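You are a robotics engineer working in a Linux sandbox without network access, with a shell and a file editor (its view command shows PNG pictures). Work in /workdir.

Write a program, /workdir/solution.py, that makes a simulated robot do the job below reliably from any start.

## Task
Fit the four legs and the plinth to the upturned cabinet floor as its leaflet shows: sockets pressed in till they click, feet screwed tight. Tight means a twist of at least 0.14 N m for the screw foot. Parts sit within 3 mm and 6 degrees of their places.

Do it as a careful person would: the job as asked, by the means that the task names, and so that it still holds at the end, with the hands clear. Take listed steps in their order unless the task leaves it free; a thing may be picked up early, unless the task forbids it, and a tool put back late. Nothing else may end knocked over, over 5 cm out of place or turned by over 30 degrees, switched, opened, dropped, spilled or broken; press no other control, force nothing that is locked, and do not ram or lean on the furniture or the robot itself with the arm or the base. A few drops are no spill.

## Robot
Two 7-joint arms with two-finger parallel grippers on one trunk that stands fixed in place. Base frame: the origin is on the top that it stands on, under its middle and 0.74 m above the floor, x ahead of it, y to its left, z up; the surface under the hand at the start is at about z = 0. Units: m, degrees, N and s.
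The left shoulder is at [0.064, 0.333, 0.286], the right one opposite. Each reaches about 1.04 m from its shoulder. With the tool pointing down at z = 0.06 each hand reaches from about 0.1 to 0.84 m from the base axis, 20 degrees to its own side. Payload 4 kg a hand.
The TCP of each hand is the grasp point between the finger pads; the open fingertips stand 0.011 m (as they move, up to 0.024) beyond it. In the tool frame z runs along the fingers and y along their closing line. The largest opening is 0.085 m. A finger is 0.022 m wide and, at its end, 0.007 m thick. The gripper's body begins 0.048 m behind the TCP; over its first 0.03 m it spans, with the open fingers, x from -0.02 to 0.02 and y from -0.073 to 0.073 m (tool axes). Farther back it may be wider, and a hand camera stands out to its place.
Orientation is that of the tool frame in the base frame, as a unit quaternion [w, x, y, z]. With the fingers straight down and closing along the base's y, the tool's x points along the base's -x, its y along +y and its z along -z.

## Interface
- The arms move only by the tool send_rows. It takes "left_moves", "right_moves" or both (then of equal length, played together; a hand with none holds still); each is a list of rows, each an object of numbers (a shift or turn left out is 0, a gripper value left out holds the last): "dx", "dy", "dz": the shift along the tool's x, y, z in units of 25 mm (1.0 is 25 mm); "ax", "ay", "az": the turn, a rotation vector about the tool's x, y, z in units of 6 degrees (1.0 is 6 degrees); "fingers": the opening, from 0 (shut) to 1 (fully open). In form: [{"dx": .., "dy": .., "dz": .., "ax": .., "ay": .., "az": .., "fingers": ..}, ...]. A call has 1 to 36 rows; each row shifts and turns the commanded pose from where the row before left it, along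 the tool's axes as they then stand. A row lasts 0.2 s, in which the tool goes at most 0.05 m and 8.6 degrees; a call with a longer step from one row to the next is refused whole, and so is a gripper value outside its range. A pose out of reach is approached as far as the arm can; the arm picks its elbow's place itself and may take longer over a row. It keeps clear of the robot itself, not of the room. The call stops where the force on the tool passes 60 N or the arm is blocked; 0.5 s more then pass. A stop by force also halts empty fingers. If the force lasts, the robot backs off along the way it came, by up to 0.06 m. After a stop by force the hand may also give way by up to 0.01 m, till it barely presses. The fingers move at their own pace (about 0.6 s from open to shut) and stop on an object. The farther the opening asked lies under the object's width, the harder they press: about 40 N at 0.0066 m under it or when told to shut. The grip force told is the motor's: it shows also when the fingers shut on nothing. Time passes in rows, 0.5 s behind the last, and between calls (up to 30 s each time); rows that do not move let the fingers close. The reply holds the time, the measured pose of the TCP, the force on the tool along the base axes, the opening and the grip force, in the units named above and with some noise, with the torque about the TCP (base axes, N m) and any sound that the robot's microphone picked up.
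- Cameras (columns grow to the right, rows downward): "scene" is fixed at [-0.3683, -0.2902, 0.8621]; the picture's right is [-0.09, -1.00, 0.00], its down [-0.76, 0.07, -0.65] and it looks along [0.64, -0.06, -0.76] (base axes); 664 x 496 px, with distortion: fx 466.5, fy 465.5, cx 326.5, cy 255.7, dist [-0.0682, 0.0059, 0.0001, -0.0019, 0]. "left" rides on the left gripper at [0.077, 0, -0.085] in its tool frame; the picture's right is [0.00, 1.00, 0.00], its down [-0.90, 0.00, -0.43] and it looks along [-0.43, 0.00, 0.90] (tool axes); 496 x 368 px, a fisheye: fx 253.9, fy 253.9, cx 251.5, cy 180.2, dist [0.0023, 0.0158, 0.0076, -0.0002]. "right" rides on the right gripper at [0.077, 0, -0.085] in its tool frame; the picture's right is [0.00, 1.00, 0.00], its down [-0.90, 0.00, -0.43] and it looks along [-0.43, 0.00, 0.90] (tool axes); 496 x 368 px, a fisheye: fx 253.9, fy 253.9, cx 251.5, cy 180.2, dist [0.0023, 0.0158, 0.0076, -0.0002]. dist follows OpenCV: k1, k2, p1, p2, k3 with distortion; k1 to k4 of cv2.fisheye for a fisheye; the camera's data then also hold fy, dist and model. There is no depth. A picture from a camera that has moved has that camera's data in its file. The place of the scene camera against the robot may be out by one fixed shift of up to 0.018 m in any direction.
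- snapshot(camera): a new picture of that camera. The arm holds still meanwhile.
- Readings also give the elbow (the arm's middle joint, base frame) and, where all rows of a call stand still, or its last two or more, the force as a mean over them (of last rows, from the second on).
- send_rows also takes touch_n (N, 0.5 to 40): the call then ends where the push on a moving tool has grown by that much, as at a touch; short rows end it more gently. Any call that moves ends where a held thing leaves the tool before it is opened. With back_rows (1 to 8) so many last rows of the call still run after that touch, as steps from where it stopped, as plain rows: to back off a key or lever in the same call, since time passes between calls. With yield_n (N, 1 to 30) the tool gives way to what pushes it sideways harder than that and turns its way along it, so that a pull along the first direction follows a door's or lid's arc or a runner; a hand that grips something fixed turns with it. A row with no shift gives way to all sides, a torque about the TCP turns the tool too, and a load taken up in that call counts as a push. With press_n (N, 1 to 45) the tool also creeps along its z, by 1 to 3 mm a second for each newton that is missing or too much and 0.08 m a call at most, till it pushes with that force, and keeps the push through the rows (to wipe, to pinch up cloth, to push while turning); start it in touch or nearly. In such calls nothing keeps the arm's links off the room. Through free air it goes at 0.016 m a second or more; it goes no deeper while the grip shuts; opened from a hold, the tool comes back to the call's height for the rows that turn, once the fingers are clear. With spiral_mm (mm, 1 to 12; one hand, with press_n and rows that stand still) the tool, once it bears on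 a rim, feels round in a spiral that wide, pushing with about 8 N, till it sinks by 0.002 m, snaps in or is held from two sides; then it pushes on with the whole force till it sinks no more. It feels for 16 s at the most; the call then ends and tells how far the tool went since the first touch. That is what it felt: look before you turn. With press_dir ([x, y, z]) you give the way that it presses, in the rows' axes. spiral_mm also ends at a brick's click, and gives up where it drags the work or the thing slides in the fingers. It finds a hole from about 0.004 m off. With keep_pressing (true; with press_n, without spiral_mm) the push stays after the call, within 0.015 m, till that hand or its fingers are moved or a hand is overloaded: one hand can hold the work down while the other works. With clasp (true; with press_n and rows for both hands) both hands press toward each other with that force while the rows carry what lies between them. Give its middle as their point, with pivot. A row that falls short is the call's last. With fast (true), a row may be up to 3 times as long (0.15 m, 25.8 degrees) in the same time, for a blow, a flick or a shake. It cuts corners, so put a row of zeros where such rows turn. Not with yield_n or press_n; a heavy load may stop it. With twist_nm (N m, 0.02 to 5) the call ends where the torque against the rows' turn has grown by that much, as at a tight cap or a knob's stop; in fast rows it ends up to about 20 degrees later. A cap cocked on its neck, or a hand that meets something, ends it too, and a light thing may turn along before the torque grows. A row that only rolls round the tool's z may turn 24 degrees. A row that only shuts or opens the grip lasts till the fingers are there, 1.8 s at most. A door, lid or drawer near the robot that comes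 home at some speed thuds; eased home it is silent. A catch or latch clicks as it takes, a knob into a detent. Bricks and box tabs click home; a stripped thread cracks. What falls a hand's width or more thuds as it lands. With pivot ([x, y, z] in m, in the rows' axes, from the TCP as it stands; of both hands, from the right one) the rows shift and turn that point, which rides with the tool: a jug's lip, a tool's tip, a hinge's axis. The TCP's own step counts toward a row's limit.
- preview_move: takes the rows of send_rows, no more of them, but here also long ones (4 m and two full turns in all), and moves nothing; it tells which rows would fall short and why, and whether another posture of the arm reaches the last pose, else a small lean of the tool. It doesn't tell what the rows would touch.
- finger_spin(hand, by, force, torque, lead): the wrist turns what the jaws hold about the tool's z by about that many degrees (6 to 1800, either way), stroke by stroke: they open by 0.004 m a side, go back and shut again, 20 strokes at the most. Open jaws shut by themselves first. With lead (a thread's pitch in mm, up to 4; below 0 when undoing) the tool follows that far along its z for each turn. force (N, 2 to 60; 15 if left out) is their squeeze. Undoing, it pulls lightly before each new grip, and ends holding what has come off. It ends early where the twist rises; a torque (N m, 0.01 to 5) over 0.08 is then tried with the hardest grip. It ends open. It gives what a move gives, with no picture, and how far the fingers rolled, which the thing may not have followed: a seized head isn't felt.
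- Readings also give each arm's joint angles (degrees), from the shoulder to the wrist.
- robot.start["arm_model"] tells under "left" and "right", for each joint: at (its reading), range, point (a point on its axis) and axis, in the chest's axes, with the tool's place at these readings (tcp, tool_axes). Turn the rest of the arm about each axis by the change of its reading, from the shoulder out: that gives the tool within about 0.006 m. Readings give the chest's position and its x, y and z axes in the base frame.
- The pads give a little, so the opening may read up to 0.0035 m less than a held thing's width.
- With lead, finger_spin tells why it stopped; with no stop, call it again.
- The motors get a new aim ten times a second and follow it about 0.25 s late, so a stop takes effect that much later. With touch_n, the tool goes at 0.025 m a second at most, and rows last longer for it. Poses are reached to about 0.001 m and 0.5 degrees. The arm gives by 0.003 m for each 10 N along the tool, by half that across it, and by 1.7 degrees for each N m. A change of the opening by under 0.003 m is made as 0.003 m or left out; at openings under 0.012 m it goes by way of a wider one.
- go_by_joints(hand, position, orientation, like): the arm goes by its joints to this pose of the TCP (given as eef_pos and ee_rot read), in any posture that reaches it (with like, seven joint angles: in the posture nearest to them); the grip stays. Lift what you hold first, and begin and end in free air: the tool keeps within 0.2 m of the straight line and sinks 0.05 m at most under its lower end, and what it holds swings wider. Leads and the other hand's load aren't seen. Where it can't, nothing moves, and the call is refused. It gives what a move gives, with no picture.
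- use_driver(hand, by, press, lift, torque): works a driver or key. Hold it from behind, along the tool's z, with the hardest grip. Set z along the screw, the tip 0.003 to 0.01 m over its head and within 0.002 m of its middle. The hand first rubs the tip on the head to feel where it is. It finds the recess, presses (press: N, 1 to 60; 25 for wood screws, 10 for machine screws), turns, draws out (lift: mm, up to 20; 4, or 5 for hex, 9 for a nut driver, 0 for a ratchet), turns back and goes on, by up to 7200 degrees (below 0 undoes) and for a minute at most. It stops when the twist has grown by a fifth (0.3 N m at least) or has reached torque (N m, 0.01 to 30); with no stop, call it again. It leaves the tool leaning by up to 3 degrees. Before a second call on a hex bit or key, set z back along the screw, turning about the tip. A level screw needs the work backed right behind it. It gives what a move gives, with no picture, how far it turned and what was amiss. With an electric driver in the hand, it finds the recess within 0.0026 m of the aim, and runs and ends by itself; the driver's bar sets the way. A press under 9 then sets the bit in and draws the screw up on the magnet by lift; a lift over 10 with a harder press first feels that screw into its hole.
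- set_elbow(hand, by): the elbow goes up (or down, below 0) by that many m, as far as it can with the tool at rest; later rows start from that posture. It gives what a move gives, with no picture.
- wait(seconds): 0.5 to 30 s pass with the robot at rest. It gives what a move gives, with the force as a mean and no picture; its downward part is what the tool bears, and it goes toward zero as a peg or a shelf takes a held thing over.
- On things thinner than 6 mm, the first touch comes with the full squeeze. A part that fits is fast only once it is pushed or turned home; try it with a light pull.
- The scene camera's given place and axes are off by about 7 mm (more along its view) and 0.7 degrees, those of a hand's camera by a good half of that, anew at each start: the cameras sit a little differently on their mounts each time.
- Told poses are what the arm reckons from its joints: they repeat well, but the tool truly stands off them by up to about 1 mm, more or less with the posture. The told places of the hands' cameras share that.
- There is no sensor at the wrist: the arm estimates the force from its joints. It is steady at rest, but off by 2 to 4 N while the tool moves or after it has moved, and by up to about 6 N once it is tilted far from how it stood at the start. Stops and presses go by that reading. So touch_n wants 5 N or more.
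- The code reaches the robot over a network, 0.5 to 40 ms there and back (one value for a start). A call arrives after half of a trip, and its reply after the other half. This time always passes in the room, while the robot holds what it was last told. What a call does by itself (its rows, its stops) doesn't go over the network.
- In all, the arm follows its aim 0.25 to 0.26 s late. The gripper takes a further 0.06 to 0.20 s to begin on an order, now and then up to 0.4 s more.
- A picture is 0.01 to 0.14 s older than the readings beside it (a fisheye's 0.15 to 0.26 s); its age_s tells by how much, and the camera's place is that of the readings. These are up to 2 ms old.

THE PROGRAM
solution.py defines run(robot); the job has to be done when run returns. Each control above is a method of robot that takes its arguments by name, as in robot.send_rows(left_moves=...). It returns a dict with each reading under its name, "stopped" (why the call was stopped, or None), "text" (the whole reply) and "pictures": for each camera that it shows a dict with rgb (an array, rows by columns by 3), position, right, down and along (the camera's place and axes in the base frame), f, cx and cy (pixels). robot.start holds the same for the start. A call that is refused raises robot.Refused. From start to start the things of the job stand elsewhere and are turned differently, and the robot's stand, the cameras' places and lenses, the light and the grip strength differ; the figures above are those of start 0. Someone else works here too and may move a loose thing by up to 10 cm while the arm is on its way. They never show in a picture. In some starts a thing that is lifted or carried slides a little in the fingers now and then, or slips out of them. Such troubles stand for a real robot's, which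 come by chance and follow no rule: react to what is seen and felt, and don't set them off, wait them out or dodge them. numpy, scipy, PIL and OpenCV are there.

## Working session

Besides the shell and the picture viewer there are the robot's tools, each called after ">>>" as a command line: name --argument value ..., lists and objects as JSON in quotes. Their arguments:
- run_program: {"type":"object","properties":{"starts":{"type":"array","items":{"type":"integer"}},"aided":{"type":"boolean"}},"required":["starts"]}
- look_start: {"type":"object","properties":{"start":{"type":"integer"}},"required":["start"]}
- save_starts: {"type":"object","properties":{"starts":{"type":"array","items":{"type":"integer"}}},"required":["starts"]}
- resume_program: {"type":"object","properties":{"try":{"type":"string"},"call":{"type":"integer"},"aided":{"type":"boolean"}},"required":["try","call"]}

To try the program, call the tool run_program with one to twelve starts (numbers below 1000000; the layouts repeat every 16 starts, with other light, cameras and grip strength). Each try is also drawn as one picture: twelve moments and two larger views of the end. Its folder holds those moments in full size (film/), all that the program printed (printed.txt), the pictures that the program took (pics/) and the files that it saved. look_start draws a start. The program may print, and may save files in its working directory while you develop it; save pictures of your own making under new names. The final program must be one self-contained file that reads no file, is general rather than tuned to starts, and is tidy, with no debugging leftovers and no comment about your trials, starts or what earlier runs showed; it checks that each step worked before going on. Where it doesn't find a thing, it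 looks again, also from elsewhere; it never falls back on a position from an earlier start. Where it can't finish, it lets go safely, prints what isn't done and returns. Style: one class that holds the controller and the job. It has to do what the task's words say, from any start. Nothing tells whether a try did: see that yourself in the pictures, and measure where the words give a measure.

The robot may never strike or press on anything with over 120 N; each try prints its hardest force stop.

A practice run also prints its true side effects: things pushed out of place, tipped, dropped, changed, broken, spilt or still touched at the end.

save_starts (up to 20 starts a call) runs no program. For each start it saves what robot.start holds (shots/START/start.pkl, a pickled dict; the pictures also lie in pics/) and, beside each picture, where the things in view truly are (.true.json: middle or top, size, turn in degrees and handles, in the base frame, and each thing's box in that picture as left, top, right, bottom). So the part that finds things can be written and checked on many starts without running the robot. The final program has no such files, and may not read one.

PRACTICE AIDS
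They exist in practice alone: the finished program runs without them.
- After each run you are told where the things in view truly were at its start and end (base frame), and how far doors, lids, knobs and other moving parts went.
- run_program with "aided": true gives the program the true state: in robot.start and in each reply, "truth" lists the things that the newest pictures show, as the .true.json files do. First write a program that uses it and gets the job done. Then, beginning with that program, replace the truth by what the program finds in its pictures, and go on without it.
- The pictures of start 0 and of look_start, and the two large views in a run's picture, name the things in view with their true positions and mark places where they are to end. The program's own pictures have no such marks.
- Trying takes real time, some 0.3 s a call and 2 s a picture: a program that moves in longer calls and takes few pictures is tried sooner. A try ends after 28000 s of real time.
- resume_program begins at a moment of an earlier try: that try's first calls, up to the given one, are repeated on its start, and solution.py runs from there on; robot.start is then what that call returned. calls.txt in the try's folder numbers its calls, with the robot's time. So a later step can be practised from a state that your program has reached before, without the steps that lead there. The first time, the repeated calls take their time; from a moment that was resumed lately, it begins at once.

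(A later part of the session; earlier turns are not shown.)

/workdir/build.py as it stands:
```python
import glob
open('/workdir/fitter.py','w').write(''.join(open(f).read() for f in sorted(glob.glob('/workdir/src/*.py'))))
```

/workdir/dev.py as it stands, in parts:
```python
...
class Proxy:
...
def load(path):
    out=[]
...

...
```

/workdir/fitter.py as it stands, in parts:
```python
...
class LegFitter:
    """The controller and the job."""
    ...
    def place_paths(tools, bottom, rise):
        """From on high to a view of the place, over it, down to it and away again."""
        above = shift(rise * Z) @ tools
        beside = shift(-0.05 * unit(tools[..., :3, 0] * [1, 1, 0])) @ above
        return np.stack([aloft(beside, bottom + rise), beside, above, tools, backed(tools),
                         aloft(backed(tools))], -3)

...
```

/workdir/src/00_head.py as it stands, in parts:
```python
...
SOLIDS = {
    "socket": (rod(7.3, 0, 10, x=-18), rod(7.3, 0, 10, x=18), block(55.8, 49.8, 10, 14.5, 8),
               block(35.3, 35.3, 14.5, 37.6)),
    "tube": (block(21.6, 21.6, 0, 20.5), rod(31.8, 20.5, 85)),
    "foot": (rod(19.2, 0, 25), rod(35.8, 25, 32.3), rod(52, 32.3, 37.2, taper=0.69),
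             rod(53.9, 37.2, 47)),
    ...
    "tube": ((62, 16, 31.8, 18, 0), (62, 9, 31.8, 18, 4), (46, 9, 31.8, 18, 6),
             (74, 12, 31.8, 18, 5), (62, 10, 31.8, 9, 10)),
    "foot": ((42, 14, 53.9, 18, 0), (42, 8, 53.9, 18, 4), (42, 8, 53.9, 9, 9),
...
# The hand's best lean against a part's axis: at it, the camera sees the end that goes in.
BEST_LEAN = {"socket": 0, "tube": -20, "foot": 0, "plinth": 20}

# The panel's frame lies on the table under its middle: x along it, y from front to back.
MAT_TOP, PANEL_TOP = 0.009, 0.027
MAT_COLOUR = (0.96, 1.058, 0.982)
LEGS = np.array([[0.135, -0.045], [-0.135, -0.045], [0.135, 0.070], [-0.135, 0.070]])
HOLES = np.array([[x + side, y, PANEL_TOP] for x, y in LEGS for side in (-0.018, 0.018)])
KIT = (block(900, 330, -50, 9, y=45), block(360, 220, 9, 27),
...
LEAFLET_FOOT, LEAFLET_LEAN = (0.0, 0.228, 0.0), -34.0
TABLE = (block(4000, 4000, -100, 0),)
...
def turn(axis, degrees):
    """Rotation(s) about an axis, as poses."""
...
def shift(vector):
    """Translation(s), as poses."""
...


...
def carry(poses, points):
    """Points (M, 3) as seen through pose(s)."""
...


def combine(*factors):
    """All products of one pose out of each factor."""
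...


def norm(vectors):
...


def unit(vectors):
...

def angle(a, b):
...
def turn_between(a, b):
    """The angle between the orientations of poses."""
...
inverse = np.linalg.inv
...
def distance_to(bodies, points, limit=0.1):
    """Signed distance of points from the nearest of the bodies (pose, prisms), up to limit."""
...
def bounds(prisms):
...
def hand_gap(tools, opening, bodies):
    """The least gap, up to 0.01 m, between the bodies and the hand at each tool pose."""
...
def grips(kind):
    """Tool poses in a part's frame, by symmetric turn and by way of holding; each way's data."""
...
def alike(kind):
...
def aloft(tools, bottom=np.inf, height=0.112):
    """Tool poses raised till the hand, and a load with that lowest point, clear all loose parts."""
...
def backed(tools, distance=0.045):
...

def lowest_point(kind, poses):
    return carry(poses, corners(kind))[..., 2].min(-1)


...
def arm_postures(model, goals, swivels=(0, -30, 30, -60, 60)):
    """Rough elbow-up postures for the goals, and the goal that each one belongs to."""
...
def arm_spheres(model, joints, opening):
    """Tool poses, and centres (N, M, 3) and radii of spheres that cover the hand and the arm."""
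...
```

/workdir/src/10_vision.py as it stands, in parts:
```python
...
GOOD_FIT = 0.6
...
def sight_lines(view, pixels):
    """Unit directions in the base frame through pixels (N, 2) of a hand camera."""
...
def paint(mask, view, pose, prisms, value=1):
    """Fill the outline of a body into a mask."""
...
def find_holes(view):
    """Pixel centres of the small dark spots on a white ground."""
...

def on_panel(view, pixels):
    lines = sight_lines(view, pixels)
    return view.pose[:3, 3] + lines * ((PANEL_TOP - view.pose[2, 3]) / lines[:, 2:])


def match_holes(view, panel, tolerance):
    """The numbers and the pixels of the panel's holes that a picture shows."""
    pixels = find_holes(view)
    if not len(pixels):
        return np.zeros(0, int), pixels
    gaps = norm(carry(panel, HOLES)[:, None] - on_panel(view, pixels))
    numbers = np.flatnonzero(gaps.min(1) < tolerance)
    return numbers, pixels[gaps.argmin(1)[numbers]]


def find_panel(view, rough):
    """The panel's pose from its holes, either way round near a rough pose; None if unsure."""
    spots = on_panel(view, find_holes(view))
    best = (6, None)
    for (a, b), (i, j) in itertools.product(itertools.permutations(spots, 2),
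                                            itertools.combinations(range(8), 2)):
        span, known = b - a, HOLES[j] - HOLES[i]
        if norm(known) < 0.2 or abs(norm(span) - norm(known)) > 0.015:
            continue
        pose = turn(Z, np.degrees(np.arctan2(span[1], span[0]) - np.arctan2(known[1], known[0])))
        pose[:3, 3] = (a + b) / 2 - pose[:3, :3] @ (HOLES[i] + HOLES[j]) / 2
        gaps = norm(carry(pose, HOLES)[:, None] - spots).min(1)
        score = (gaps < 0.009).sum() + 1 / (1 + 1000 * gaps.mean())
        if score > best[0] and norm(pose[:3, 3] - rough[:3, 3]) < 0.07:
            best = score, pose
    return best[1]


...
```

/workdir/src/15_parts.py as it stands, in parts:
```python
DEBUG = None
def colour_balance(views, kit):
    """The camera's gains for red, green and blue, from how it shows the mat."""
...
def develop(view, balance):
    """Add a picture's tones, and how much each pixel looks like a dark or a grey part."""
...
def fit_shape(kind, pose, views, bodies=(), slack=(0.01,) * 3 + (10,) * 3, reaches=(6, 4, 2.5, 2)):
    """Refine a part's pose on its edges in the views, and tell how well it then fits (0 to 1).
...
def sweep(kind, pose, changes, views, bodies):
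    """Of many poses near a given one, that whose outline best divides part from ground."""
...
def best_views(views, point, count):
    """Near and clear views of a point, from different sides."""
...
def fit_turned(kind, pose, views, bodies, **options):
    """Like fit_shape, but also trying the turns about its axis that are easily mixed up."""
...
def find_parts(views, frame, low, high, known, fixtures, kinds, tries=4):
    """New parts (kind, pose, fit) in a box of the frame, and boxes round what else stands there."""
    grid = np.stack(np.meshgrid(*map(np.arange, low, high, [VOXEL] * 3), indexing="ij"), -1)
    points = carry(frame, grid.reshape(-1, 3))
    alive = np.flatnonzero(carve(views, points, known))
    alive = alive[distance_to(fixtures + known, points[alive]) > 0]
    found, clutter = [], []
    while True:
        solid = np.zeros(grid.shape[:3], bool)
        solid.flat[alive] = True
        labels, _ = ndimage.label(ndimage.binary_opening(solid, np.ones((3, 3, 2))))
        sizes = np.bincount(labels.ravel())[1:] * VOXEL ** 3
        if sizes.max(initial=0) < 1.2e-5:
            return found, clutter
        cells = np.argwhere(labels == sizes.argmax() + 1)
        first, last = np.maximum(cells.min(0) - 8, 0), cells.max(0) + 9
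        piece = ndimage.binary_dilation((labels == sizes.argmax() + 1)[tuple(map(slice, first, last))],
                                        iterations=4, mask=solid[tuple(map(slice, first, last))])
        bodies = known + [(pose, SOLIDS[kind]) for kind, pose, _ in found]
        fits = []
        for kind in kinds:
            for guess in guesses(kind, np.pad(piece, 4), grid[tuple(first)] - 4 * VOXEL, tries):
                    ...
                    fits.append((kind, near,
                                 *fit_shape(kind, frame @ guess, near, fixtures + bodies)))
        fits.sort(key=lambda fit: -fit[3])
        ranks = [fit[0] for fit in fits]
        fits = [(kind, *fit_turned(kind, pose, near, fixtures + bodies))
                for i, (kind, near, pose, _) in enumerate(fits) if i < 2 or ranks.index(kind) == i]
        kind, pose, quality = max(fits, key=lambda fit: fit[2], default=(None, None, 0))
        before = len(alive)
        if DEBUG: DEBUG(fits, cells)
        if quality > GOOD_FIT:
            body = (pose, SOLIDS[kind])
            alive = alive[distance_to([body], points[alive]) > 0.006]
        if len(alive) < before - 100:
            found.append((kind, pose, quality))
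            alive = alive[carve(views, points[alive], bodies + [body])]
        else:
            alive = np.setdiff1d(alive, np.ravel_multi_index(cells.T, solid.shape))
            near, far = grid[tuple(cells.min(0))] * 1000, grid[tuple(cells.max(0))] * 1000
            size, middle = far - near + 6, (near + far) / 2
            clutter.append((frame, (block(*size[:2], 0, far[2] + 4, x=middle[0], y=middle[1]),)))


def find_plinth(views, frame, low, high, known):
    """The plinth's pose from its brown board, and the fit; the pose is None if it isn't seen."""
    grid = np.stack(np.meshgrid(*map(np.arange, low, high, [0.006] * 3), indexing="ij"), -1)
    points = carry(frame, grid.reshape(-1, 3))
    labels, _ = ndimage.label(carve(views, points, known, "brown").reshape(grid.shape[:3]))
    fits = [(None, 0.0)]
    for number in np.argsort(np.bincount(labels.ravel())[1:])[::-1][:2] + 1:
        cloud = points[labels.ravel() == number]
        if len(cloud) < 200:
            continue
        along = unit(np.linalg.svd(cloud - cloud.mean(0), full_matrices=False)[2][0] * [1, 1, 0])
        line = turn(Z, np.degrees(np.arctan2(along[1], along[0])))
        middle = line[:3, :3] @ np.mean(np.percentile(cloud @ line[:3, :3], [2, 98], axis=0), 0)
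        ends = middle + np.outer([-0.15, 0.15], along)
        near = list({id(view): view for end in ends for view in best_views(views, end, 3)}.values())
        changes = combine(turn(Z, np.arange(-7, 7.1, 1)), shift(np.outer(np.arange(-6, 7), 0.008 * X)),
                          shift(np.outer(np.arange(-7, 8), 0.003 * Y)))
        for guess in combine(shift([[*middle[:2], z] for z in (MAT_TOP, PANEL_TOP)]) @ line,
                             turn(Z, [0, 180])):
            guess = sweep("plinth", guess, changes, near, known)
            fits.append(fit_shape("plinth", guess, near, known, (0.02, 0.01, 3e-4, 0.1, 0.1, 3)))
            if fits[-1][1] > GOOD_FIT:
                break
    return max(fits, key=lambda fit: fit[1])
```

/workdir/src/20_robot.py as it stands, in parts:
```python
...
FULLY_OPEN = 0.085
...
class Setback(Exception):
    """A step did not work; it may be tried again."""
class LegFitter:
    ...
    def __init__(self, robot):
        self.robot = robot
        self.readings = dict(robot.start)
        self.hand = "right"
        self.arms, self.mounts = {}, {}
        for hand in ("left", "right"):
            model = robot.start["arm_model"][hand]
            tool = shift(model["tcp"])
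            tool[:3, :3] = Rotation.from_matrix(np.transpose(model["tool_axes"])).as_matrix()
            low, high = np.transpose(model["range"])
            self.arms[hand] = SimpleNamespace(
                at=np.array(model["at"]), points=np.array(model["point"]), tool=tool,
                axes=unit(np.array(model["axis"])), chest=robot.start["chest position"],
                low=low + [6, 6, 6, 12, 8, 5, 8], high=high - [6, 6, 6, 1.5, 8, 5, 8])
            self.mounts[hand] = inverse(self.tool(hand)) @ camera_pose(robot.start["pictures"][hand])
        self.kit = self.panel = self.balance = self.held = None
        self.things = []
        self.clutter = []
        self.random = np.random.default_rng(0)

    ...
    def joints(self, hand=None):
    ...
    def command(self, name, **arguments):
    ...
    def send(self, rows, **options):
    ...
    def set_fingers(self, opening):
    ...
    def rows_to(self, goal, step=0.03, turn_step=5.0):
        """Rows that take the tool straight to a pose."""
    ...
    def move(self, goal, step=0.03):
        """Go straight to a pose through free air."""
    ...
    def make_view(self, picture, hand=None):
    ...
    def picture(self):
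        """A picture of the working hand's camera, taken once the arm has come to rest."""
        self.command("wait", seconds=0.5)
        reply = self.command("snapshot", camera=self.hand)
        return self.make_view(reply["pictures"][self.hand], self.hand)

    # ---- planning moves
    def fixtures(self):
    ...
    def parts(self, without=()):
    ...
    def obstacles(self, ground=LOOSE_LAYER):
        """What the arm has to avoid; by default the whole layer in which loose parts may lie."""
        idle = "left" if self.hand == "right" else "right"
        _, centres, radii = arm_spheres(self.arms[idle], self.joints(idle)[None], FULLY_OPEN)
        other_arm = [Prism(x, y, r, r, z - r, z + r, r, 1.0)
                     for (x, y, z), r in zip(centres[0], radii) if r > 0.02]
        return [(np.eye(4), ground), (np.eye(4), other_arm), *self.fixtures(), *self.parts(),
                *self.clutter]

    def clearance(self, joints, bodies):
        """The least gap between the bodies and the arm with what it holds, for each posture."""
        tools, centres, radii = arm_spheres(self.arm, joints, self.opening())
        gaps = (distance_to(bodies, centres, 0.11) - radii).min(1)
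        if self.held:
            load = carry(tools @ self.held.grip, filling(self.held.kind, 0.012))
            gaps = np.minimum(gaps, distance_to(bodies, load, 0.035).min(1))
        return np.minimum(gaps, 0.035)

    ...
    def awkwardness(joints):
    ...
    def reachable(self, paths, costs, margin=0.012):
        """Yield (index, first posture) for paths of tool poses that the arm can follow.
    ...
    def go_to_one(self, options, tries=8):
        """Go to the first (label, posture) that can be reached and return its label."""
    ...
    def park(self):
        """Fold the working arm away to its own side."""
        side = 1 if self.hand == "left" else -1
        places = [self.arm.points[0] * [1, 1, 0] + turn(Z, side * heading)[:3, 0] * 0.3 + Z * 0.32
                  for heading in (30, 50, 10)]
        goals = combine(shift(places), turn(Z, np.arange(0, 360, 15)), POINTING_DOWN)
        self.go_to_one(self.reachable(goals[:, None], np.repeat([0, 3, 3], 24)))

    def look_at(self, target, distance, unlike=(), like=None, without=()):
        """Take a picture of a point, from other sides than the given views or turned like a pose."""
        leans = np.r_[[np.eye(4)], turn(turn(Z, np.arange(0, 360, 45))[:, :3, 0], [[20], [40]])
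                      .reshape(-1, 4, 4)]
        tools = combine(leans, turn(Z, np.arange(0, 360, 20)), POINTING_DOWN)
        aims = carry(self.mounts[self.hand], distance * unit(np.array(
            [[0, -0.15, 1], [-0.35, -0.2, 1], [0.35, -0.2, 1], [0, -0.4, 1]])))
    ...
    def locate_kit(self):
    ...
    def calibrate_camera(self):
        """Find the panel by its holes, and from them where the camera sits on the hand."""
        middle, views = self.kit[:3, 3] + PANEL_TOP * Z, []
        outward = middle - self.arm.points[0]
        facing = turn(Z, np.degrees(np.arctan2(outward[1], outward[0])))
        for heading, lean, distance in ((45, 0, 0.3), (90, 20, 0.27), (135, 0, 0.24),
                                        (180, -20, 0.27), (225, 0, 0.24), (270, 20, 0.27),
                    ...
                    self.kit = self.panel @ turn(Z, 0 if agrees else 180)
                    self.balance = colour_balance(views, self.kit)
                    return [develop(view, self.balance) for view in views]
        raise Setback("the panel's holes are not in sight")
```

```bash
cd /workdir && python3 - <<'E'
p='src/00_head.py'; s=open(p).read()
s=s.replace('''BEST_LEAN = {"socket": 0, "tube": -20, "foot": 0, "plinth": 20}
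''','''BEST_LEAN = {"socket": 0, "tube": -20, "foot": 0, "plinth": 20}
# How far a part's axis is from upright when it lies on its side.
LYING = {"socket": 107, "tube": 90, "foot": 68, "plinth": 0}
''')
s=s.replace('''HOLES = np.array(''','''# The height of a part's origin once it is put in, and how far it goes in to get there.
SEAT = {"socket": 0.017, "tube": 0.035, "plinth": 0.027, "foot": 0.1085}
ENTRY = {"socket": 0.010, "tube": 0.020, "plinth": 0.0565, "foot": 0.0115}
THREAD_LENGTH, THREAD_PITCH = 0.012, 0.003
STEPS = [(kind, leg) for kind in SEAT for leg in ((0,) if kind == "plinth" else (1, 0, 3, 2))]
HOLES = np.array(''')
s=s.replace('''(74, 12, 31.8, 18, 5), (62, 10, 31.8, 9, 10)),''','''(74, 12, 31.8, 18, 5), (58, 6, 31.8, 10, 12)),''')
open(p,'w').write(s)

p='src/10_vision.py'; s=open(p).read()
s=s.replace('''def on_panel(view, pixels):
    lines = sight_lines(view, pixels)
    return view.pose[:3, 3] + lines * ((PANEL_TOP - view.pose[2, 3]) / lines[:, 2:])''','''def at_height(view, pixels, height):
    lines = sight_lines(view, pixels)
    return view.pose[:3, 3] + lines * ((height - view.pose[2, 3]) / lines[:, 2:])''')
s=s.replace("on_panel(view, pixels))","at_height(view, pixels, panel[2, 3] + PANEL_TOP))").replace("on_panel(view, find_holes(view))","at_height(view, find_holes(view), PANEL_TOP)")
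open(p,'w').write(s)

p='src/15_parts.py'; s=open(p).read()
s=s.replace("DEBUG = None\n","\n\n").replace("        if DEBUG: DEBUG(fits, cells)\n","")
s=s.replace('''"""New parts (kind, pose, fit) in a box of the frame, and boxes round what else stands there."""''','''"""New parts (kind, pose, fit) in a box of the frame, and places where others may stand."""''')
s=s.replace("found, clutter = [], []","found, suspects = [], []").replace("return found, clutter","return found, suspects")
old=s[s.index("            near, far = grid[tuple(cells.min(0))]"):s.index("def find_plinth")]
s=s.replace(old,'''            if cells[:, 2].min() < 6:
                suspects.append(carry(frame, grid[tuple(cells.T)]).mean(0) * [1, 1, 0] + 0.03 * Z)


def something_new(view, point, bodies):
    """Whether a picture shows, near a point, something like a part that no known body explains."""
    known = np.zeros_like(view.free)
    for pose, prisms in bodies:
        paint(known, view, pose, prisms)
    odd = (view.parts > 0.8) & (view.free > cv2.dilate(known, np.ones((11, 11), np.uint8)))
    rows, columns = np.nonzero(ndimage.binary_opening(odd, np.ones((13, 13))))
    places = at_height(view, np.c_[columns, rows], 0.03)
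    return (norm((places - point)[:, :2]) < 0.1).sum() > 300


''')
open(p,'w').write(s)

p='src/20_robot.py'; s=open(p).read()
s=s.replace('''        self.things = []
        self.clutter = []
''','''        self.things, self.unclear = [], []
        self.parked = {}
''')
s=s.replace('''        _, centres, radii = arm_spheres(self.arms[idle], self.joints(idle)[None], FULLY_OPEN)
        other_arm''','''        joints = self.parked.get(idle, self.joints(idle))
        _, centres, radii = arm_spheres(self.arms[idle], joints[None], FULLY_OPEN)
        other_arm''')
s=s.replace('''*self.fixtures(), *self.parts(),
                *self.clutter]''','''*self.fixtures(), *self.parts()]''')
s=s.replace('''        return self.make_view(reply["pictures"][self.hand], self.hand)
''','''        view = self.make_view(reply["pictures"][self.hand], self.hand)
        return develop(view, self.balances[self.hand]) if self.hand in self.balances else view
''')
s=s.replace("self.kit = self.panel = self.balance = self.held = None","self.kit = self.panel = self.held = None").replace("self.arms, self.mounts = {}, {}","self.arms, self.mounts, self.balances = {}, {}, {}")
s=s.replace('''                    self.balance = colour_balance(views, self.kit)
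                    return [develop(view, self.balance) for view in views]''','''                    self.balances[self.hand] = colour_balance(views, self.kit)
                    return [develop(view, self.balances[self.hand]) for view in views]''')
s=s.replace('''np.repeat([0, 3, 3], 24)))
''','''np.repeat([0, 3, 3], 24)))
        self.parked[self.hand] = self.joints()

    def use(self, hand):
        if hand != self.hand:
            self.park()
            self.hand = hand
''')
open(p,'w').write(s)
E
cat > src/25_search.py <<'E'

    def look_round(self, point, count=3, distance=0.3):
        """Pictures of a point from several sides, as many as can be had."""
        views = []
        for _ in range(count):
            try:
                views.append(self.look_at(point, distance, unlike=views))
            except Setback:
                break
        return views

    def loose(self, *kinds):
        return [thing for thing in self.things if thing.leg is None and thing is not self.held
                and thing.kind in (kinds or SOLIDS)]

    def missing(self):
        """The kinds of which not all parts are accounted for."""
        kinds = [thing.kind for thing in self.things]
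        return [kind for kind in SOLIDS if kinds.count(kind) < (1 if kind == "plinth" else 4)]

    def add(self, kind, pose):
        if kind in self.missing():
            self.things.append(SimpleNamespace(kind=kind, pose=pose, leg=None, home=False,
                                               failures=[]))

    def take_stock(self, views, middle, half, tries=4):
        """Bring the list of loose parts up to date within a box; return places worth a look."""
        middle = carry(inverse(self.kit), middle[None])[0]
        low, high = np.r_[middle[:2] - half, 0.002], np.r_[middle[:2] + half, 0.115]
        high[1] = min(high[1], LEAFLET_FOOT[1] + 0.02)
        for thing in self.loose():
            centre = middle_of(thing.kind, thing.pose)
            near = best_views(views, centre, 4)
            if near and (abs(carry(inverse(self.kit), centre[None])[0] - middle)[:2] < half).all():
                pose, quality = fit_shape(thing.kind, thing.pose, near,
                                          self.fixtures() + self.parts([thing]))
                if quality > GOOD_FIT - 0.05:
                    thing.pose = pose
                else:
                    self.forget(thing)
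        if "plinth" in self.missing():
            margin = np.array([0.2, 0.2, 0])
            pose, quality = find_plinth(views, self.kit, low - margin + 0.01 * Z,
                                        high + margin * [1, 0, 0], self.fixtures() + self.parts())
            if quality > GOOD_FIT - 0.1:
                self.add("plinth", pose)
        kinds = [kind for kind in self.missing() if kind != "plinth"]
        if not kinds:
            return []
        found, suspects = find_parts(views, self.kit, low, high, self.parts(), self.fixtures(),
                                     kinds, tries)
        for kind, pose, _ in sorted(found, key=lambda part: -part[2]):
            self.add(kind, pose)
        return suspects

    def forget(self, thing):
        self.things = [other for other in self.things if other is not thing]

    def search_near(self, point):
        """Look round a place where something has changed."""
        self.open_hand()
        point = point * [1, 1, 0] + 0.03 * Z
        views = self.look_round(point, 4, 0.27)
        for suspect in self.take_stock(views, point, np.array([0.16, 0.16]), 14)[:2]:
            if self.missing():
                self.take_stock(views + self.look_round(suspect, 3, 0.2), suspect,
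                                np.array([0.07, 0.07]), 14)

    def survey(self, views=(), wide=False):
        """Look over the mat and the table round it till all parts are found."""
        self.open_hand()
        spots = [(0.18, -0.15), (0.42, -0.1), (-0.15, -0.2), (-0.36, 0.05), (-0.4, -0.17)]
        if wide:
            spots += [(-0.55, 0.1), (0.0, 0.1), (0.35, 0.12), (0.55, 0.0), (0.4, -0.32)]
        views = list(views)
        for spot in carry(self.kit, np.c_[spots, np.full(len(spots), 0.03)]):
            views += self.look_round(spot)
        middle = carry(self.kit, np.array([[0, -0.08, 0]]))[0]
        suspects = self.take_stock(views, middle, np.array([0.66, 0.32]) + 0.1 * wide)
        for suspect in sorted(suspects, key=lambda place: norm(place - middle))[:8]:
            if self.missing():
                self.take_stock(self.look_round(suspect, 4, 0.22), suspect, np.array([0.09, 0.09]),
                                14)
E
cat > src/30_plan.py <<'E'

    # ---- planning grips

    def rate(self, tools, widths, openings):
        """A cost for having the hand grip or let go at each pose; infinite where it can't."""
        goals, costs = tools.reshape(-1, 4, 4), np.full(tools.shape[:-2], np.inf).ravel()
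        widths, openings = (np.broadcast_to(sizes, tools.shape[:-2]).ravel()
                            for sizes in (widths, openings))
        index = np.flatnonzero(goals[:, 2, 2] < -0.1)
        rough, owner = arm_postures(self.arm, goals[index])
        np.minimum.at(costs, index[owner], self.awkwardness(rough))
        bodies = self.obstacles(TABLE)
        for width, opening in set(zip(widths, openings)):
            index = np.flatnonzero(np.isfinite(costs) & (widths == width) & (openings == opening))
            gaps = np.full(len(index), 0.01)
            for fingers, back in ((opening, 0), (width + 0.008, 0), (opening, 0.015),
                                  (opening, 0.03), (opening, 0.045)):
                free = gaps > 0.0015
                gaps[free] = np.minimum(gaps[free], hand_gap(backed(goals[index[free]], back),
                                                             fingers, bodies))
            costs[index] += np.where(gaps > 0.0015, np.maximum(0.007 - gaps, 0) * 2500, np.inf)
        return (costs + angle(goals[:, :3, 2], -Z) / 15).reshape(tools.shape[:-2])

    @staticmethod
    def pick_paths(tools, bottoms):
        """From on high to the grip, and up again with a part that has those lowest points."""
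        return np.stack([aloft(backed(tools)), backed(tools), tools, aloft(tools, bottoms)], -3)

    @staticmethod
    def place_paths(tools, bottoms, entry):
        """From on high to a view of the place, over it, down to it and away again."""
        rise = entry + 0.015
        above = shift(rise * Z) @ tools
        beside = shift(-0.05 * unit(tools[..., :3, 0] * [1, 1, 0])) @ above
        return np.stack([aloft(beside, bottoms + rise), beside, above, tools, backed(tools),
                         aloft(backed(tools))], -3)

    def pick_options(self, things, seat=None):
        """Yield ((thing, grip), posture) for grips; with a seat, for those that can go there."""
        kind = things[0].kind
        ways = grips(kind)
        turns = len(ways.poses)
        starts = np.concatenate([thing.pose @ ways.poses for thing in things])
        costs = self.rate(starts, ways.width, ways.opening) + ways.toll
        for number, thing in enumerate(things):
            own = slice(number * turns, (number + 1) * turns)
            for tool in thing.failures:
                costs[own] += 3 + np.maximum(30 - turn_between(starts[own], tool), 0)
        if seat is not None:
            ends = seat @ ways.poses
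            end_costs = self.rate(ends, ways.width, ways.opening)
            costs += end_costs.min(0)

        @lru_cache(None)
        def can_be_placed(way):
            return seat is None or any(self.reachable(
                self.place_paths(ends[:, way], seat[2, 3], ENTRY[kind]), end_costs[:, way]))

        bottoms = np.repeat([lowest_point(kind, thing.pose) for thing in things], turns)[:, None]
        paths = self.pick_paths(starts, bottoms).reshape(costs.size, -1, 4, 4)
        for index, posture in self.reachable(paths, costs.ravel()):
            row, way = divmod(index, costs.shape[1])
            if can_be_placed(way):
                grip = SimpleNamespace(pose=inverse(ways.poses[row % turns, way]),
                                       width=ways.width[way], opening=ways.opening[way])
                yield (things[row // turns], grip), posture

    def free_spots(self):
        """Flat, empty places for a part to rest, and a cost for each."""
        grid = np.stack(np.meshgrid(np.arange(-0.42, 0.43, 0.03), np.arange(-0.3, 0.17, 0.03),
                                    [0, MAT_TOP, PANEL_TOP]), -1).reshape(-1, 3)
        spots = carry(self.kit, grid)
        discs = spots[:, None] + np.r_[[0 * X], turn(Z, np.arange(0, 360, 30))[:, :3, 0] * 0.05]
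        ground = [(np.eye(4), TABLE), *self.fixtures()]
        flat = ((distance_to(ground, discs - 0.002 * Z).max(1) < 0)
                & (distance_to(ground, discs + 0.004 * Z).min(1) > 0))
        room = distance_to(self.parts() + ground[1:2], spots + 0.03 * Z, 0.12)
        legs = norm(grid[:, None, :2] - LEGS).min(1)
        reach = norm((spots - self.arms["right"].points[0])[:, :2])
        costs = 80 * abs(reach - 0.42) + 150 * (0.12 - room)
        usable = np.flatnonzero(flat & (room > 0.055) & (legs > 0.095))
        usable = usable[np.argsort(costs[usable])]
        return spots[usable], costs[usable]
E
cat > src/40_handle.py <<'E'

    # ---- handling parts

    def holds(self):
        """Whether the fingers stand as far apart as the held part makes them."""
        return -0.006 < self.opening() - self.held.grip.width < 0.006

    def carried(self):
        """The held part's pose."""
        return self.tool() @ self.held.grip.pose

    def open_hand(self):
        if self.opening() < FULLY_OPEN - 0.003:
            self.set_fingers(FULLY_OPEN)

    def rise(self):
        bottom = lowest_point(self.held.kind, self.carried()) if self.held else np.inf
        self.move(aloft(self.tool(), bottom))

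    def advance(self, goal, touch=8.0):
        """Go slowly to a pose, or till something is touched; return the way that is left."""
        self.send(self.rows_to(goal, 0.005), touch_n=touch)
        return norm(goal[:3, 3] - self.tool()[:3, 3])

    def let_go(self):
        """Open the fingers a little, and draw them back and up."""
        if self.held:
            self.held.pose, opening = self.carried(), self.held.grip.opening
            self.held = None
            self.set_fingers(opening)
        self.move(backed(self.tool()), 0.015)
        self.rise()

    def confirm(self, thing):
        """Check in a new picture that a part and its surroundings are as known, and refine it."""
        view, others = self.picture(), self.fixtures() + self.parts([thing])
        pose, quality = fit_shape(thing.kind, thing.pose, [view], others, (0.002,) * 3 + (2,) * 3)
        centre = middle_of(thing.kind, thing.pose)
        if quality < GOOD_FIT - 0.1 or norm(middle_of(thing.kind, pose) - centre) > 0.008:
            self.unclear.append(centre)
            raise Setback(f"the {thing.kind} is not where it was")
        thing.pose = pose
        if not thing.failures and something_new(view, centre, self.fixtures()[2:] + self.parts()
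                                                + self.fixtures()[:1]):
            self.unclear.append(centre)
            raise Setback(f"something has come near the {thing.kind}")

    def grasp(self, thing, grip):
        """From on high, take hold of a part."""
        try:
            self.confirm(thing)
            goal = thing.pose @ inverse(grip.pose)
            rows = self.rows_to(backed(goal))
            self.send([{**row, "fingers": grip.opening / FULLY_OPEN} for row in rows])
            self.move(backed(goal, 0.035))
            if self.advance(goal, 10.0) > 0.004:
                self.let_go()
                self.unclear.append(thing.pose[:3, 3])
                raise Setback(f"the hand did not get round the {thing.kind}")
            self.set_fingers(0.0)
            self.held, thing.grip = thing, grip
            if not self.holds():
                self.let_go()
                self.unclear.append(thing.pose[:3, 3])
                raise Setback(f"the fingers did not shut on the {thing.kind}")
        except Setback:
            thing.failures.append(thing.pose @ inverse(grip.pose))
            raise

    def pick(self, things, seat=None):
        """Lift one of the things, with either hand; False if there is no way to."""
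        for hand in ("right", "left") if things else ():
            working, self.hand = self.hand, hand
            options = self.pick_options(things, seat)
            first = next(options, None)
            self.hand = working
            if first:
                self.use(hand)
                self.open_hand()
                self.grasp(*self.go_to_one(itertools.chain([first], options)))
                self.move(shift(0.025 * Z) @ self.tool(), 0.008)
                self.rise()
                return True
        return False

    def measure_grip(self, view):
        """See how the part really sits in the fingers."""
        kind, slack = self.held.kind, (0.003,) * 3 + (4,) * 3
        pose, quality = fit_turned(kind, self.carried(), [view], (), slack=slack)
        if quality < GOOD_FIT:
            slides = np.arange(-5, 6) * 0.003
            slips = combine(shift(np.outer(slides, X)), shift(np.outer(slides, Z)),
                            turn(Y, np.arange(-36, 37, 6)))
            changes = inverse(self.held.grip.pose) @ slips @ self.held.grip.pose
            guess = sweep(kind, self.carried(), changes, [view], ())
            pose, quality = max((pose, quality), fit_turned(kind, guess, [view], (), slack=slack),
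                                key=lambda fit: fit[1])
        if quality < GOOD_FIT - 0.2:
            raise Setback(f"the {kind} in the hand can't be made out")
        self.held.grip.pose = inverse(self.tool()) @ pose

    def put_down(self):
        """Rest the held part at a free place, upright if possible, and look how it lies."""
        thing, grip = self.held, self.held.grip
        across = inverse(grip.pose)[:3, 1]
        level = turn(Z, 90 - np.degrees(np.arctan2(across[1], across[0])))
        stances = np.stack([np.eye(4), *turn(Y, [LYING[thing.kind], -LYING[thing.kind]]) @ level,
                            shift(-self.carried()[:3, 3]) @ self.carried()])
        stances = shift(-middle_of(thing.kind, stances) * [1, 1, 0]
                        - np.outer(lowest_point(thing.kind, stances), Z)) @ stances
        spots, costs = self.free_spots()
        headings = turn(Z, np.arange(0, 360, 20))
        seats = combine(shift(spots[:40]), headings, stances)
        tools = seats @ inverse(grip.pose)
        costs = (self.rate(tools, grip.width, grip.opening) + np.tile([0, 25, 25, 45], len(seats) // 4)
                 + np.repeat(costs[:40], 4 * len(headings)))
        paths = self.pick_paths(tools, lowest_point(thing.kind, seats))[:, ::-1]
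        goal = tools[self.go_to_one(self.reachable(paths, costs))]
        self.measure_grip(self.picture())
        floor = lowest_point(thing.kind, goal @ grip.pose)
        self.move(shift(0.012 * Z) @ goal)
        self.advance(shift(-0.006 * Z) @ goal, 6.0)
        self.let_go()
        thing.failures = []
E
cat > src/50_job.py <<'E'

    # ---- the job

    def seat(self, kind, leg):
        """The pose of a part that has just been put in."""
        x, y = (0.0, LEGS[0, 1] - RING_OFFSET) if kind == "plinth" else LEGS[leg]
        return self.panel @ shift([x, y, SEAT[kind]])

    def fitted(self, kind, leg):
        return next((thing for thing in self.things if (thing.kind, thing.leg) == (kind, leg)), None)

    def mouth(self, view, kind, leg):
        """Where a picture shows the holes, the socket or the tube that a part goes on or in."""
        if kind == "socket":
            numbers, pixels = match_holes(view, self.panel, 0.006)
            pixels = pixels[numbers // 2 == leg]
            if len(pixels) < 2:
                raise Setback("the holes are not in sight")
            return at_height(view, pixels, self.panel[2, 3] + PANEL_TOP).mean(0)
        below = self.fitted("socket" if kind == "tube" else "tube", leg)
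        lean = 0.1 if below.kind == "socket" else 1.0
        pose, quality = fit_shape(below.kind, below.pose, [view],
                                  self.parts([below]) + [(self.carried(), SOLIDS[kind])],
                                  (0.002, 0.002, 1e-4, lean, lean, 0.1), (8, 5, 3, 2))
        if quality < GOOD_FIT - 0.2:
            raise Setback(f"the {below.kind} is not in sight")
        return carry(pose, np.array([[0, 0, bounds(SOLIDS[below.kind])[1][2]]]))[0]

    def line_up(self, leg):
        """Carry the held part to its place, measure both, and return the tool's goal."""
        kind, grip = self.held.kind, self.held.grip
        seats = self.seat(kind, leg) @ alike(kind)
        for _ in range(3):
            tools = seats @ inverse(grip.pose)
            paths = self.place_paths(tools, seats[0, 2, 3], ENTRY[kind])
            options = self.reachable(paths, self.rate(tools, grip.width, grip.opening))
            index = self.go_to_one(options)
            self.move(paths[index, 1])
            view = self.picture()
            self.measure_grip(view)
            goal = min(seats @ inverse(grip.pose), key=lambda pose: turn_between(pose, tools[index]))
            if turn_between(goal, tools[index]) < 8 and norm(goal[:3, 3] - tools[index, :3, 3]) < 0.01:
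                return shift((self.mouth(view, kind, leg) - seats[0, :3, 3]) * [1, 1, 0]) @ goal
            self.rise()
        raise Setback(f"the {kind} keeps shifting in the fingers")

    def press(self, force, seconds=1.0, **options):
        """Push straight down with the hand."""
        down = (-self.tool()[2, :3]).tolist()
        return self.send([{"dz": 0.0}] * round(seconds / 0.2), press_n=force, press_dir=down,
                         **options)

    def insert(self, leg):
        """Put the held part in its place."""
        thing, kind = self.held, self.held.kind
        goal = self.line_up(leg)
        for gap in (0.015, 0.008, 0.003):
            self.move(shift((ENTRY[kind] + gap) * Z) @ goal)

        def short():
            return self.tool()[2, 3] - goal[2, 3]

        self.advance(shift(-0.001 * Z) @ goal)
        if kind == "socket":
            reply = self.press(45.0, 2.0)
            thing.home = "snap" in reply["text"]
        if short() > ENTRY[kind] / 2:
            reply = self.press(45.0 if kind == "socket" else 12.0, spiral_mm=4)
            thing.home = "snap" in reply["text"]
        if short() > ENTRY[kind] / 2:
            raise Setback(f"the {kind} did not go in")
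        thing.leg = leg
        if kind == "foot" and angle(self.tool()[:3, 2], -Z) < 4:
            self.screw()
        self.let_go()
        thing.pose = self.seat(kind, leg) @ shift(-THREAD_LENGTH * (kind == "foot" and thing.home) * Z)

    def screw(self):
        for _ in range(3):
            reply = self.command("finger_spin", hand=self.hand, by=1800, force=20, torque=0.25,
                                 lead=THREAD_PITCH * 1000)
            if "rose" in reply["text"]:
                self.held.home = True
                return
        raise Setback("the foot does not get tight")

    def fetch(self, kind, leg):
        """Get a part into the hand so that it can be fitted, moving it or others first if need be."""
        for _ in range(5):
            while self.unclear:
                self.use("right")
                self.search_near(self.unclear.pop())
            if not self.loose(kind):
                self.use("right")
                self.survey(wide=True)
            wanted = self.loose(kind)
            if not wanted:
                raise Setback(f"no {kind} is to be found")
            if self.pick(wanted, self.seat(kind, leg)):
                return
            near = sorted((other for other in self.loose() if other.kind not in (kind, "plinth")),
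                          key=lambda other: norm(other.pose[:3, 3] - wanted[0].pose[:3, 3]))
            if not (self.pick(wanted) or any(self.pick([other]) for other in near[:2])):
                break
            self.put_down()
        raise Setback(f"there is no way to take hold of a {kind}")

    def recover(self):
        """Get back to free air after a setback, and take note of a part that has been lost."""
        if self.held and not self.holds():
            self.unclear.append(self.carried()[:3, 3])
            self.forget(self.held)
            self.held = None
        self.rise()

    def fit(self, kind, leg):
        for attempt in range(8):
            try:
                if self.held and attempt % 3 == 0:
                    self.put_down()
                if not self.held:
                    self.fetch(kind, leg)
                self.insert(leg)
                return
            except Setback as setback:
                print(f"Trying again with the {kind}, as {setback}")
                self.recover()
        raise Setback(f"a {kind} could not be fitted")

    def prepare(self):
        self.locate_kit()
        self.hand = "right"
        self.use("left")
        views = self.calibrate_camera()
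        self.use("right")
        self.survey(self.calibrate_camera())

    def run(self):
        try:
            self.prepare()
            for kind, leg in STEPS:
                self.fit(kind, leg)
        except Setback as setback:
            print(f"Giving up, as {setback}")
        self.park()
E
python3 - <<'E'
p='/workdir/src/00_head.py'; s=open(p).read()
s=s.replace("THREAD_LENGTH, THREAD_PITCH = 0.012, 0.003","RING_OFFSET, THREAD_LENGTH, THREAD_PITCH = 0.046, 0.012, 0.003")
s=s.replace('''def lowest_point(kind, poses):''','''def middle_of(kind, poses):
    return carry(poses, np.mean(bounds(SOLIDS[kind]), 0)[None])[..., 0, :]


def lowest_point(kind, poses):''')
open(p,'w').write(s)
p='/workdir/src/20_robot.py'; s=open(p).read()
s=s.replace("carry(tools @ self.held.grip, filling","carry(tools @ self.held.grip.pose, filling")
open(p,'w').write(s)
E
grep -n "calibrate_camera" -A24 src/20_robot.py | head -40
```

```text
285:    def calibrate_camera(self):
286-        """Find the panel by its holes, and from them where the camera sits on the hand."""
287-        middle, views = self.kit[:3, 3] + PANEL_TOP * Z, []
288-        outward = middle - self.arm.points[0]
289-        facing = turn(Z, np.degrees(np.arctan2(outward[1], outward[0])))
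290-        for heading, lean, distance in ((45, 0, 0.3), (90, 20, 0.27), (135, 0, 0.24),
291-                                        (180, -20, 0.27), (225, 0, 0.24), (270, 20, 0.27),
292-                                        (315, 0, 0.3), (225, -20, 0.33), (135, 20, 0.33)):
293-            like = facing @ turn(Z, heading) @ POINTING_DOWN @ turn(Y, lean)
294-            views.append(self.look_at(middle, distance, like=like))
295-            if self.panel is None:
296-                self.panel = find_panel(views[-1], self.kit)
297-            if self.panel is not None and len(views) >= 6:
298-                mount, panel, count, miss = calibrate(views, self.mounts[self.hand], self.panel)
299-                if count >= 28 and miss < 0.7:
300-                    views = [seen_from(view, mount) for view in views]
301-                    self.mounts[self.hand], self.panel = mount, right_way_round(views, panel)
302-                    agrees = self.panel[:3, 0] @ self.kit[:3, 0] > 0
303-                    self.kit = self.panel @ turn(Z, 0 if agrees else 180)
304-                    self.balances[self.hand] = colour_balance(views, self.kit)
305-                    return [develop(view, self.balances[self.hand]) for view in views]
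306-        raise Setback("the panel's holes are not in sight")
307-
```

```bash
cd /workdir && cat >> dev.py <<'E'

KN={'leg socket':'socket','leg tube':'tube','screw foot':'foot','plinth board':'plinth'}
def brief(x):
    if isinstance(x,np.ndarray):
        if x.shape==(4,4): return f'<{(x[:3,3]*1000).round(1).tolist()} tilt{min(angle(x[:3,2],Z),angle(x[:3,2],-Z)):.1f} yaw{np.degrees(np.arctan2(x[1,0],x[0,0])):.1f}>'
        return str(x.round(4).tolist()) if x.size<8 else f'arr{x.shape}'
    if isinstance(x,SimpleNamespace):
        if hasattr(x,'kind'): return x.kind+brief(x.pose)
        if hasattr(x,'width'): return f'grip(lean {np.degrees(np.arctan2(inverse(x.pose)[2,0],-inverse(x.pose)[2,2])):.0f} h{inverse(x.pose)[2,3]*1000:.0f} o{x.opening*1000:.0f})'
        return 'view'
    if isinstance(x,(list,tuple)): return '['+','.join(map(brief,x[:4]))+('..' if len(x)>4 else '')+']'
    if isinstance(x,float): return f'{x:.4g}'
    if isinstance(x,dict): return notes(x)
    return str(x)[:60]
def notes(r):
    if 'text' not in r: return 'dict'
    skip=('clock','left_','right_','chest','left joints','right joints')
    return ' | '.join(l for l in r['text'].split('\n') if not l.startswith(skip))[:300]
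QUIET={'tool','joints','opening','command','send','rows_to','make_view','fixtures','parts','obstacles','clearance','effort','awkwardness','reachable','hop_is_clear','raised','route','follow','loose','missing','rate','pick_paths','place_paths','pick_options','holds','carried','seat','fitted','move','picture','open_hand','look_at','go_to_one','rise','arm','free_spots','run'}
def traced(p,log=None):
    log=log or open('trace.txt','w'); depth=[0]; t0=time.time()
    class T(LegFitter): pass
    def say(*a): print(f'{p.clock:5.0f} #{p.n:<4d}'+' '*depth[0],*a,file=log,flush=True)
    def wrap(name,fn):
        def w(s,*a,**k):
            big=name in('fit','fetch','pick','put_down','insert','survey','search_near','prepare','line_up','recover','grasp')
            if big: say(name,*map(brief,a),s.hand if name=='grasp' else '')
            if name=='fit': pickle.dump({k:v for k,v in vars(s).items() if k!='robot'},open(f'state_{p.n}.pkl','wb'))
            before=s.held.grip.pose.copy() if name=='measure_grip' else None
            depth[0]+=1; FITS.clear()
            try: r=fn(s,*a,**k)
            except Setback as e:
                depth[0]-=1
                if not hasattr(e,'told'): e.told=1; say('!!',name,e,'q',np.round(FITS[-4:],2))
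                raise
            depth[0]-=1
            if not big:
                x=''
                if name in('confirm','measure_grip','mouth'): x='q'+str(np.round(FITS,2))
                if name=='measure_grip':
                    d=s.held.grip.pose@inverse(before); c=middle_of(s.held.kind,s.held.grip.pose)-middle_of(s.held.kind,before)
                    x+=f' moved {(c*1000).round(1)} rot {Rotation.from_matrix(d[:3,:3]).as_rotvec(degrees=True).round(1)}'+versus(s.held.kind,s.carried())
                if name=='confirm': x+=versus(a[0].kind,a[0].pose); a=()
                if name in('advance','press','set_fingers'): x=f"F{s.readings[s.hand+'_wrist_force']} M{s.readings[s.hand+'_ft_torque']} w{s.opening()*1000:.1f} z{s.tool()[2,3]*1000:.1f} {s.readings['stopped'] or ''}"; a=[v for v in a if not isinstance(v,np.ndarray)]
                if name in('take_stock',): a=(); x=f'missing {s.missing()}'
                say(name,*map(brief,a),'->',brief(r) if r is not None else '',x)
            return r
        return w
    def versus(kind,P):
        c=middle_of(kind,P); ts=[t for t in p.truth or [] if KN.get(t['name'])==kind]
        if not ts: return ''
        t=min(ts,key=lambda t:norm(c-t['centre'])); per={'socket':180,'tube':90,'foot':1,'plinth':360}[kind]
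        return f" err{((c-t['centre'])*1000).round(1)} tilt {angle(P[:3,2],Z):.1f}/{t['tilt']} yaw {(np.degrees(np.arctan2(P[1,0],P[0,0]))-t['yaw']+per/2)%per-per/2:.1f}"
    for name,fn in list(vars(LegFitter).items()):
        if callable(fn) and not isinstance(fn,staticmethod) and not name.startswith('_') and name not in QUIET: setattr(T,name,wrap(name,fn))
    oc=LegFitter.command
    def command(s,name,**k):
        r=oc(s,name,**k)
        if name in('finger_spin',) or (name!='snapshot' and 'touch_n' not in k and 'press_n' not in k and (r.get('stopped') or 'heard' in r['text'])): say(name,notes(r),f'z{s.tool()[2,3]*1000:.1f}')
        return r
    T.command=command; T.say=staticmethod(say)
    return T
FITS=[]
_fs=fitter.fit_shape
def _fit(*a,**k):
    r=_fs(*a,**k); FITS.append(r[1]); return r
fitter.fit_shape=_fit

def job_run(robot,steps=None,state=None,then=None):
    t0=time.time()
    p=Proxy(robot); T=traced(p)
    if steps is not None: fitter.STEPS[:]=steps
    if state:
        f=T.__new__(T); vars(f).update(pickle.load(open(state,'rb'))); f.robot=p; f.readings.update(robot.start); f.prepare=lambda:None
    else: f=T(p)
    try:
        if then: then(f)
        else: f.run()
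    finally: T.say(f'END wall {time.time()-t0:.0f} cpu {time.process_time():.0f}')
E
cat > solution.py <<'E'
import os,sys
os.environ['OMP_NUM_THREADS']='1'
sys.path.insert(0,'/workdir')
import dev,fitter
def run(robot): dev.job_run(robot,steps=fitter.STEPS[:8])
E
python3 build.py && python3 -c "import dev" && python3 -m pyflakes fitter.py 2>/dev/null | head
```

```text
(no output)
```

>>> run_program --starts '[0]' --aided true

```text
start 0: the program ran to its end; ended at 290 s after 191 calls; force stops 2, the hardest at 69 N; side effects: wj socket2 is still touched; picture: runs/012_start0/film.png
truly, at the start (base frame, m): leg tube middle [0.087, 0.048, 0.043], turned -23.0 degrees; leg tube middle [0.649, -0.699, 0.052], turned -45.0 degrees; leg tube middle [0.207, -0.192, 0.052], turned -145.0 degrees; leg tube middle [0.549, -0.72, 0.043], turned 134.0 degrees; plinth board middle [0.535, -0.229, 0.047], turned -45.0 degrees; leg socket middle [-0.028, -0.146, 0.019], turned 53.0 degrees; leg socket middle [0.455, -0.644, 0.019], turned -70.0 degrees; leg socket middle [0.109, -0.116, 0.031], turned -85.0 degrees; leg socket middle [0.614, -0.757, 0.019], turned -161.0 degrees; screw foot middle [0.14, -0.267, 0.024], turned 50.0 degrees; screw foot middle [0.587, -0.523, 0.035], turned -45.0 degrees; screw foot middle [0.298, -0.064, 0.033], turned -125.0 degrees; screw foot middle [0.674, -0.622, 0.031], turned 157.0 degrees; cabinet floor panel middle [0.417, -0.347, 0.018], turned -45.0 degrees; leg leaflet middle [0.643, -0.121, 0.133], turned -45.0 degrees; leg kit board middle [0.449, -0.315, 0.018], turned -45.0 degrees
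truly, at the end (base frame, m): leg tube middle [0.087, 0.048, 0.043], turned -23.0 degrees; leg tube middle [0.649, -0.699, 0.052], turned -45.0 degrees; leg tube middle [0.207, -0.192, 0.052], turned -145.0 degrees; leg tube middle [0.549, -0.72, 0.043], turned 134.0 degrees; plinth board middle [0.538, -0.225, 0.043], turned -45.0 degrees; leg socket middle [-0.028, -0.146, 0.019], turned 53.0 degrees; leg socket middle [0.481, -0.474, 0.036], turned -45.0 degrees; leg socket middle [0.324, -0.485, 0.297], turned -135.0 degrees; leg socket middle [0.29, -0.283, 0.036], turned -45.0 degrees; screw foot middle [0.14, -0.267, 0.024], turned 50.0 degrees; screw foot middle [0.587, -0.523, 0.035], turned -45.0 degrees; screw foot middle [0.299, -0.064, 0.033], turned -125.0 degrees; screw foot middle [0.675, -0.621, 0.031], turned 154.0 degrees; cabinet floor panel middle [0.417, -0.347, 0.018], turned -45.0 degrees; leg kit board middle [0.449, -0.315, 0.018], turned -45.0 degrees
Trying again with the socket, as a move was stopped: stopped in row 3 (right hand): the force on the tool passed its limit at 65 N (the readings are from after the stop); the commanded pose is now the measured one
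Trying again with the socket, as a move was stopped: stopped in row 3 (right hand): the force on the tool passed its limit at 69 N (the readings are from after the stop); the commanded pose is now the measured one
Trying again with the socket, as the socket in the hand can't be made out
Trying again with the socket, as the socket in the hand can't be made out
Trying again with the socket, as the socket in the hand can't be made out
Trying again with the socket, as the socket in the hand can't be made out
Trying again with the socket, as the socket in the hand can't be made out
Trying again with the socket, as the socket in the hand can't be made out
Giving up, as a socket could not be fitted
```

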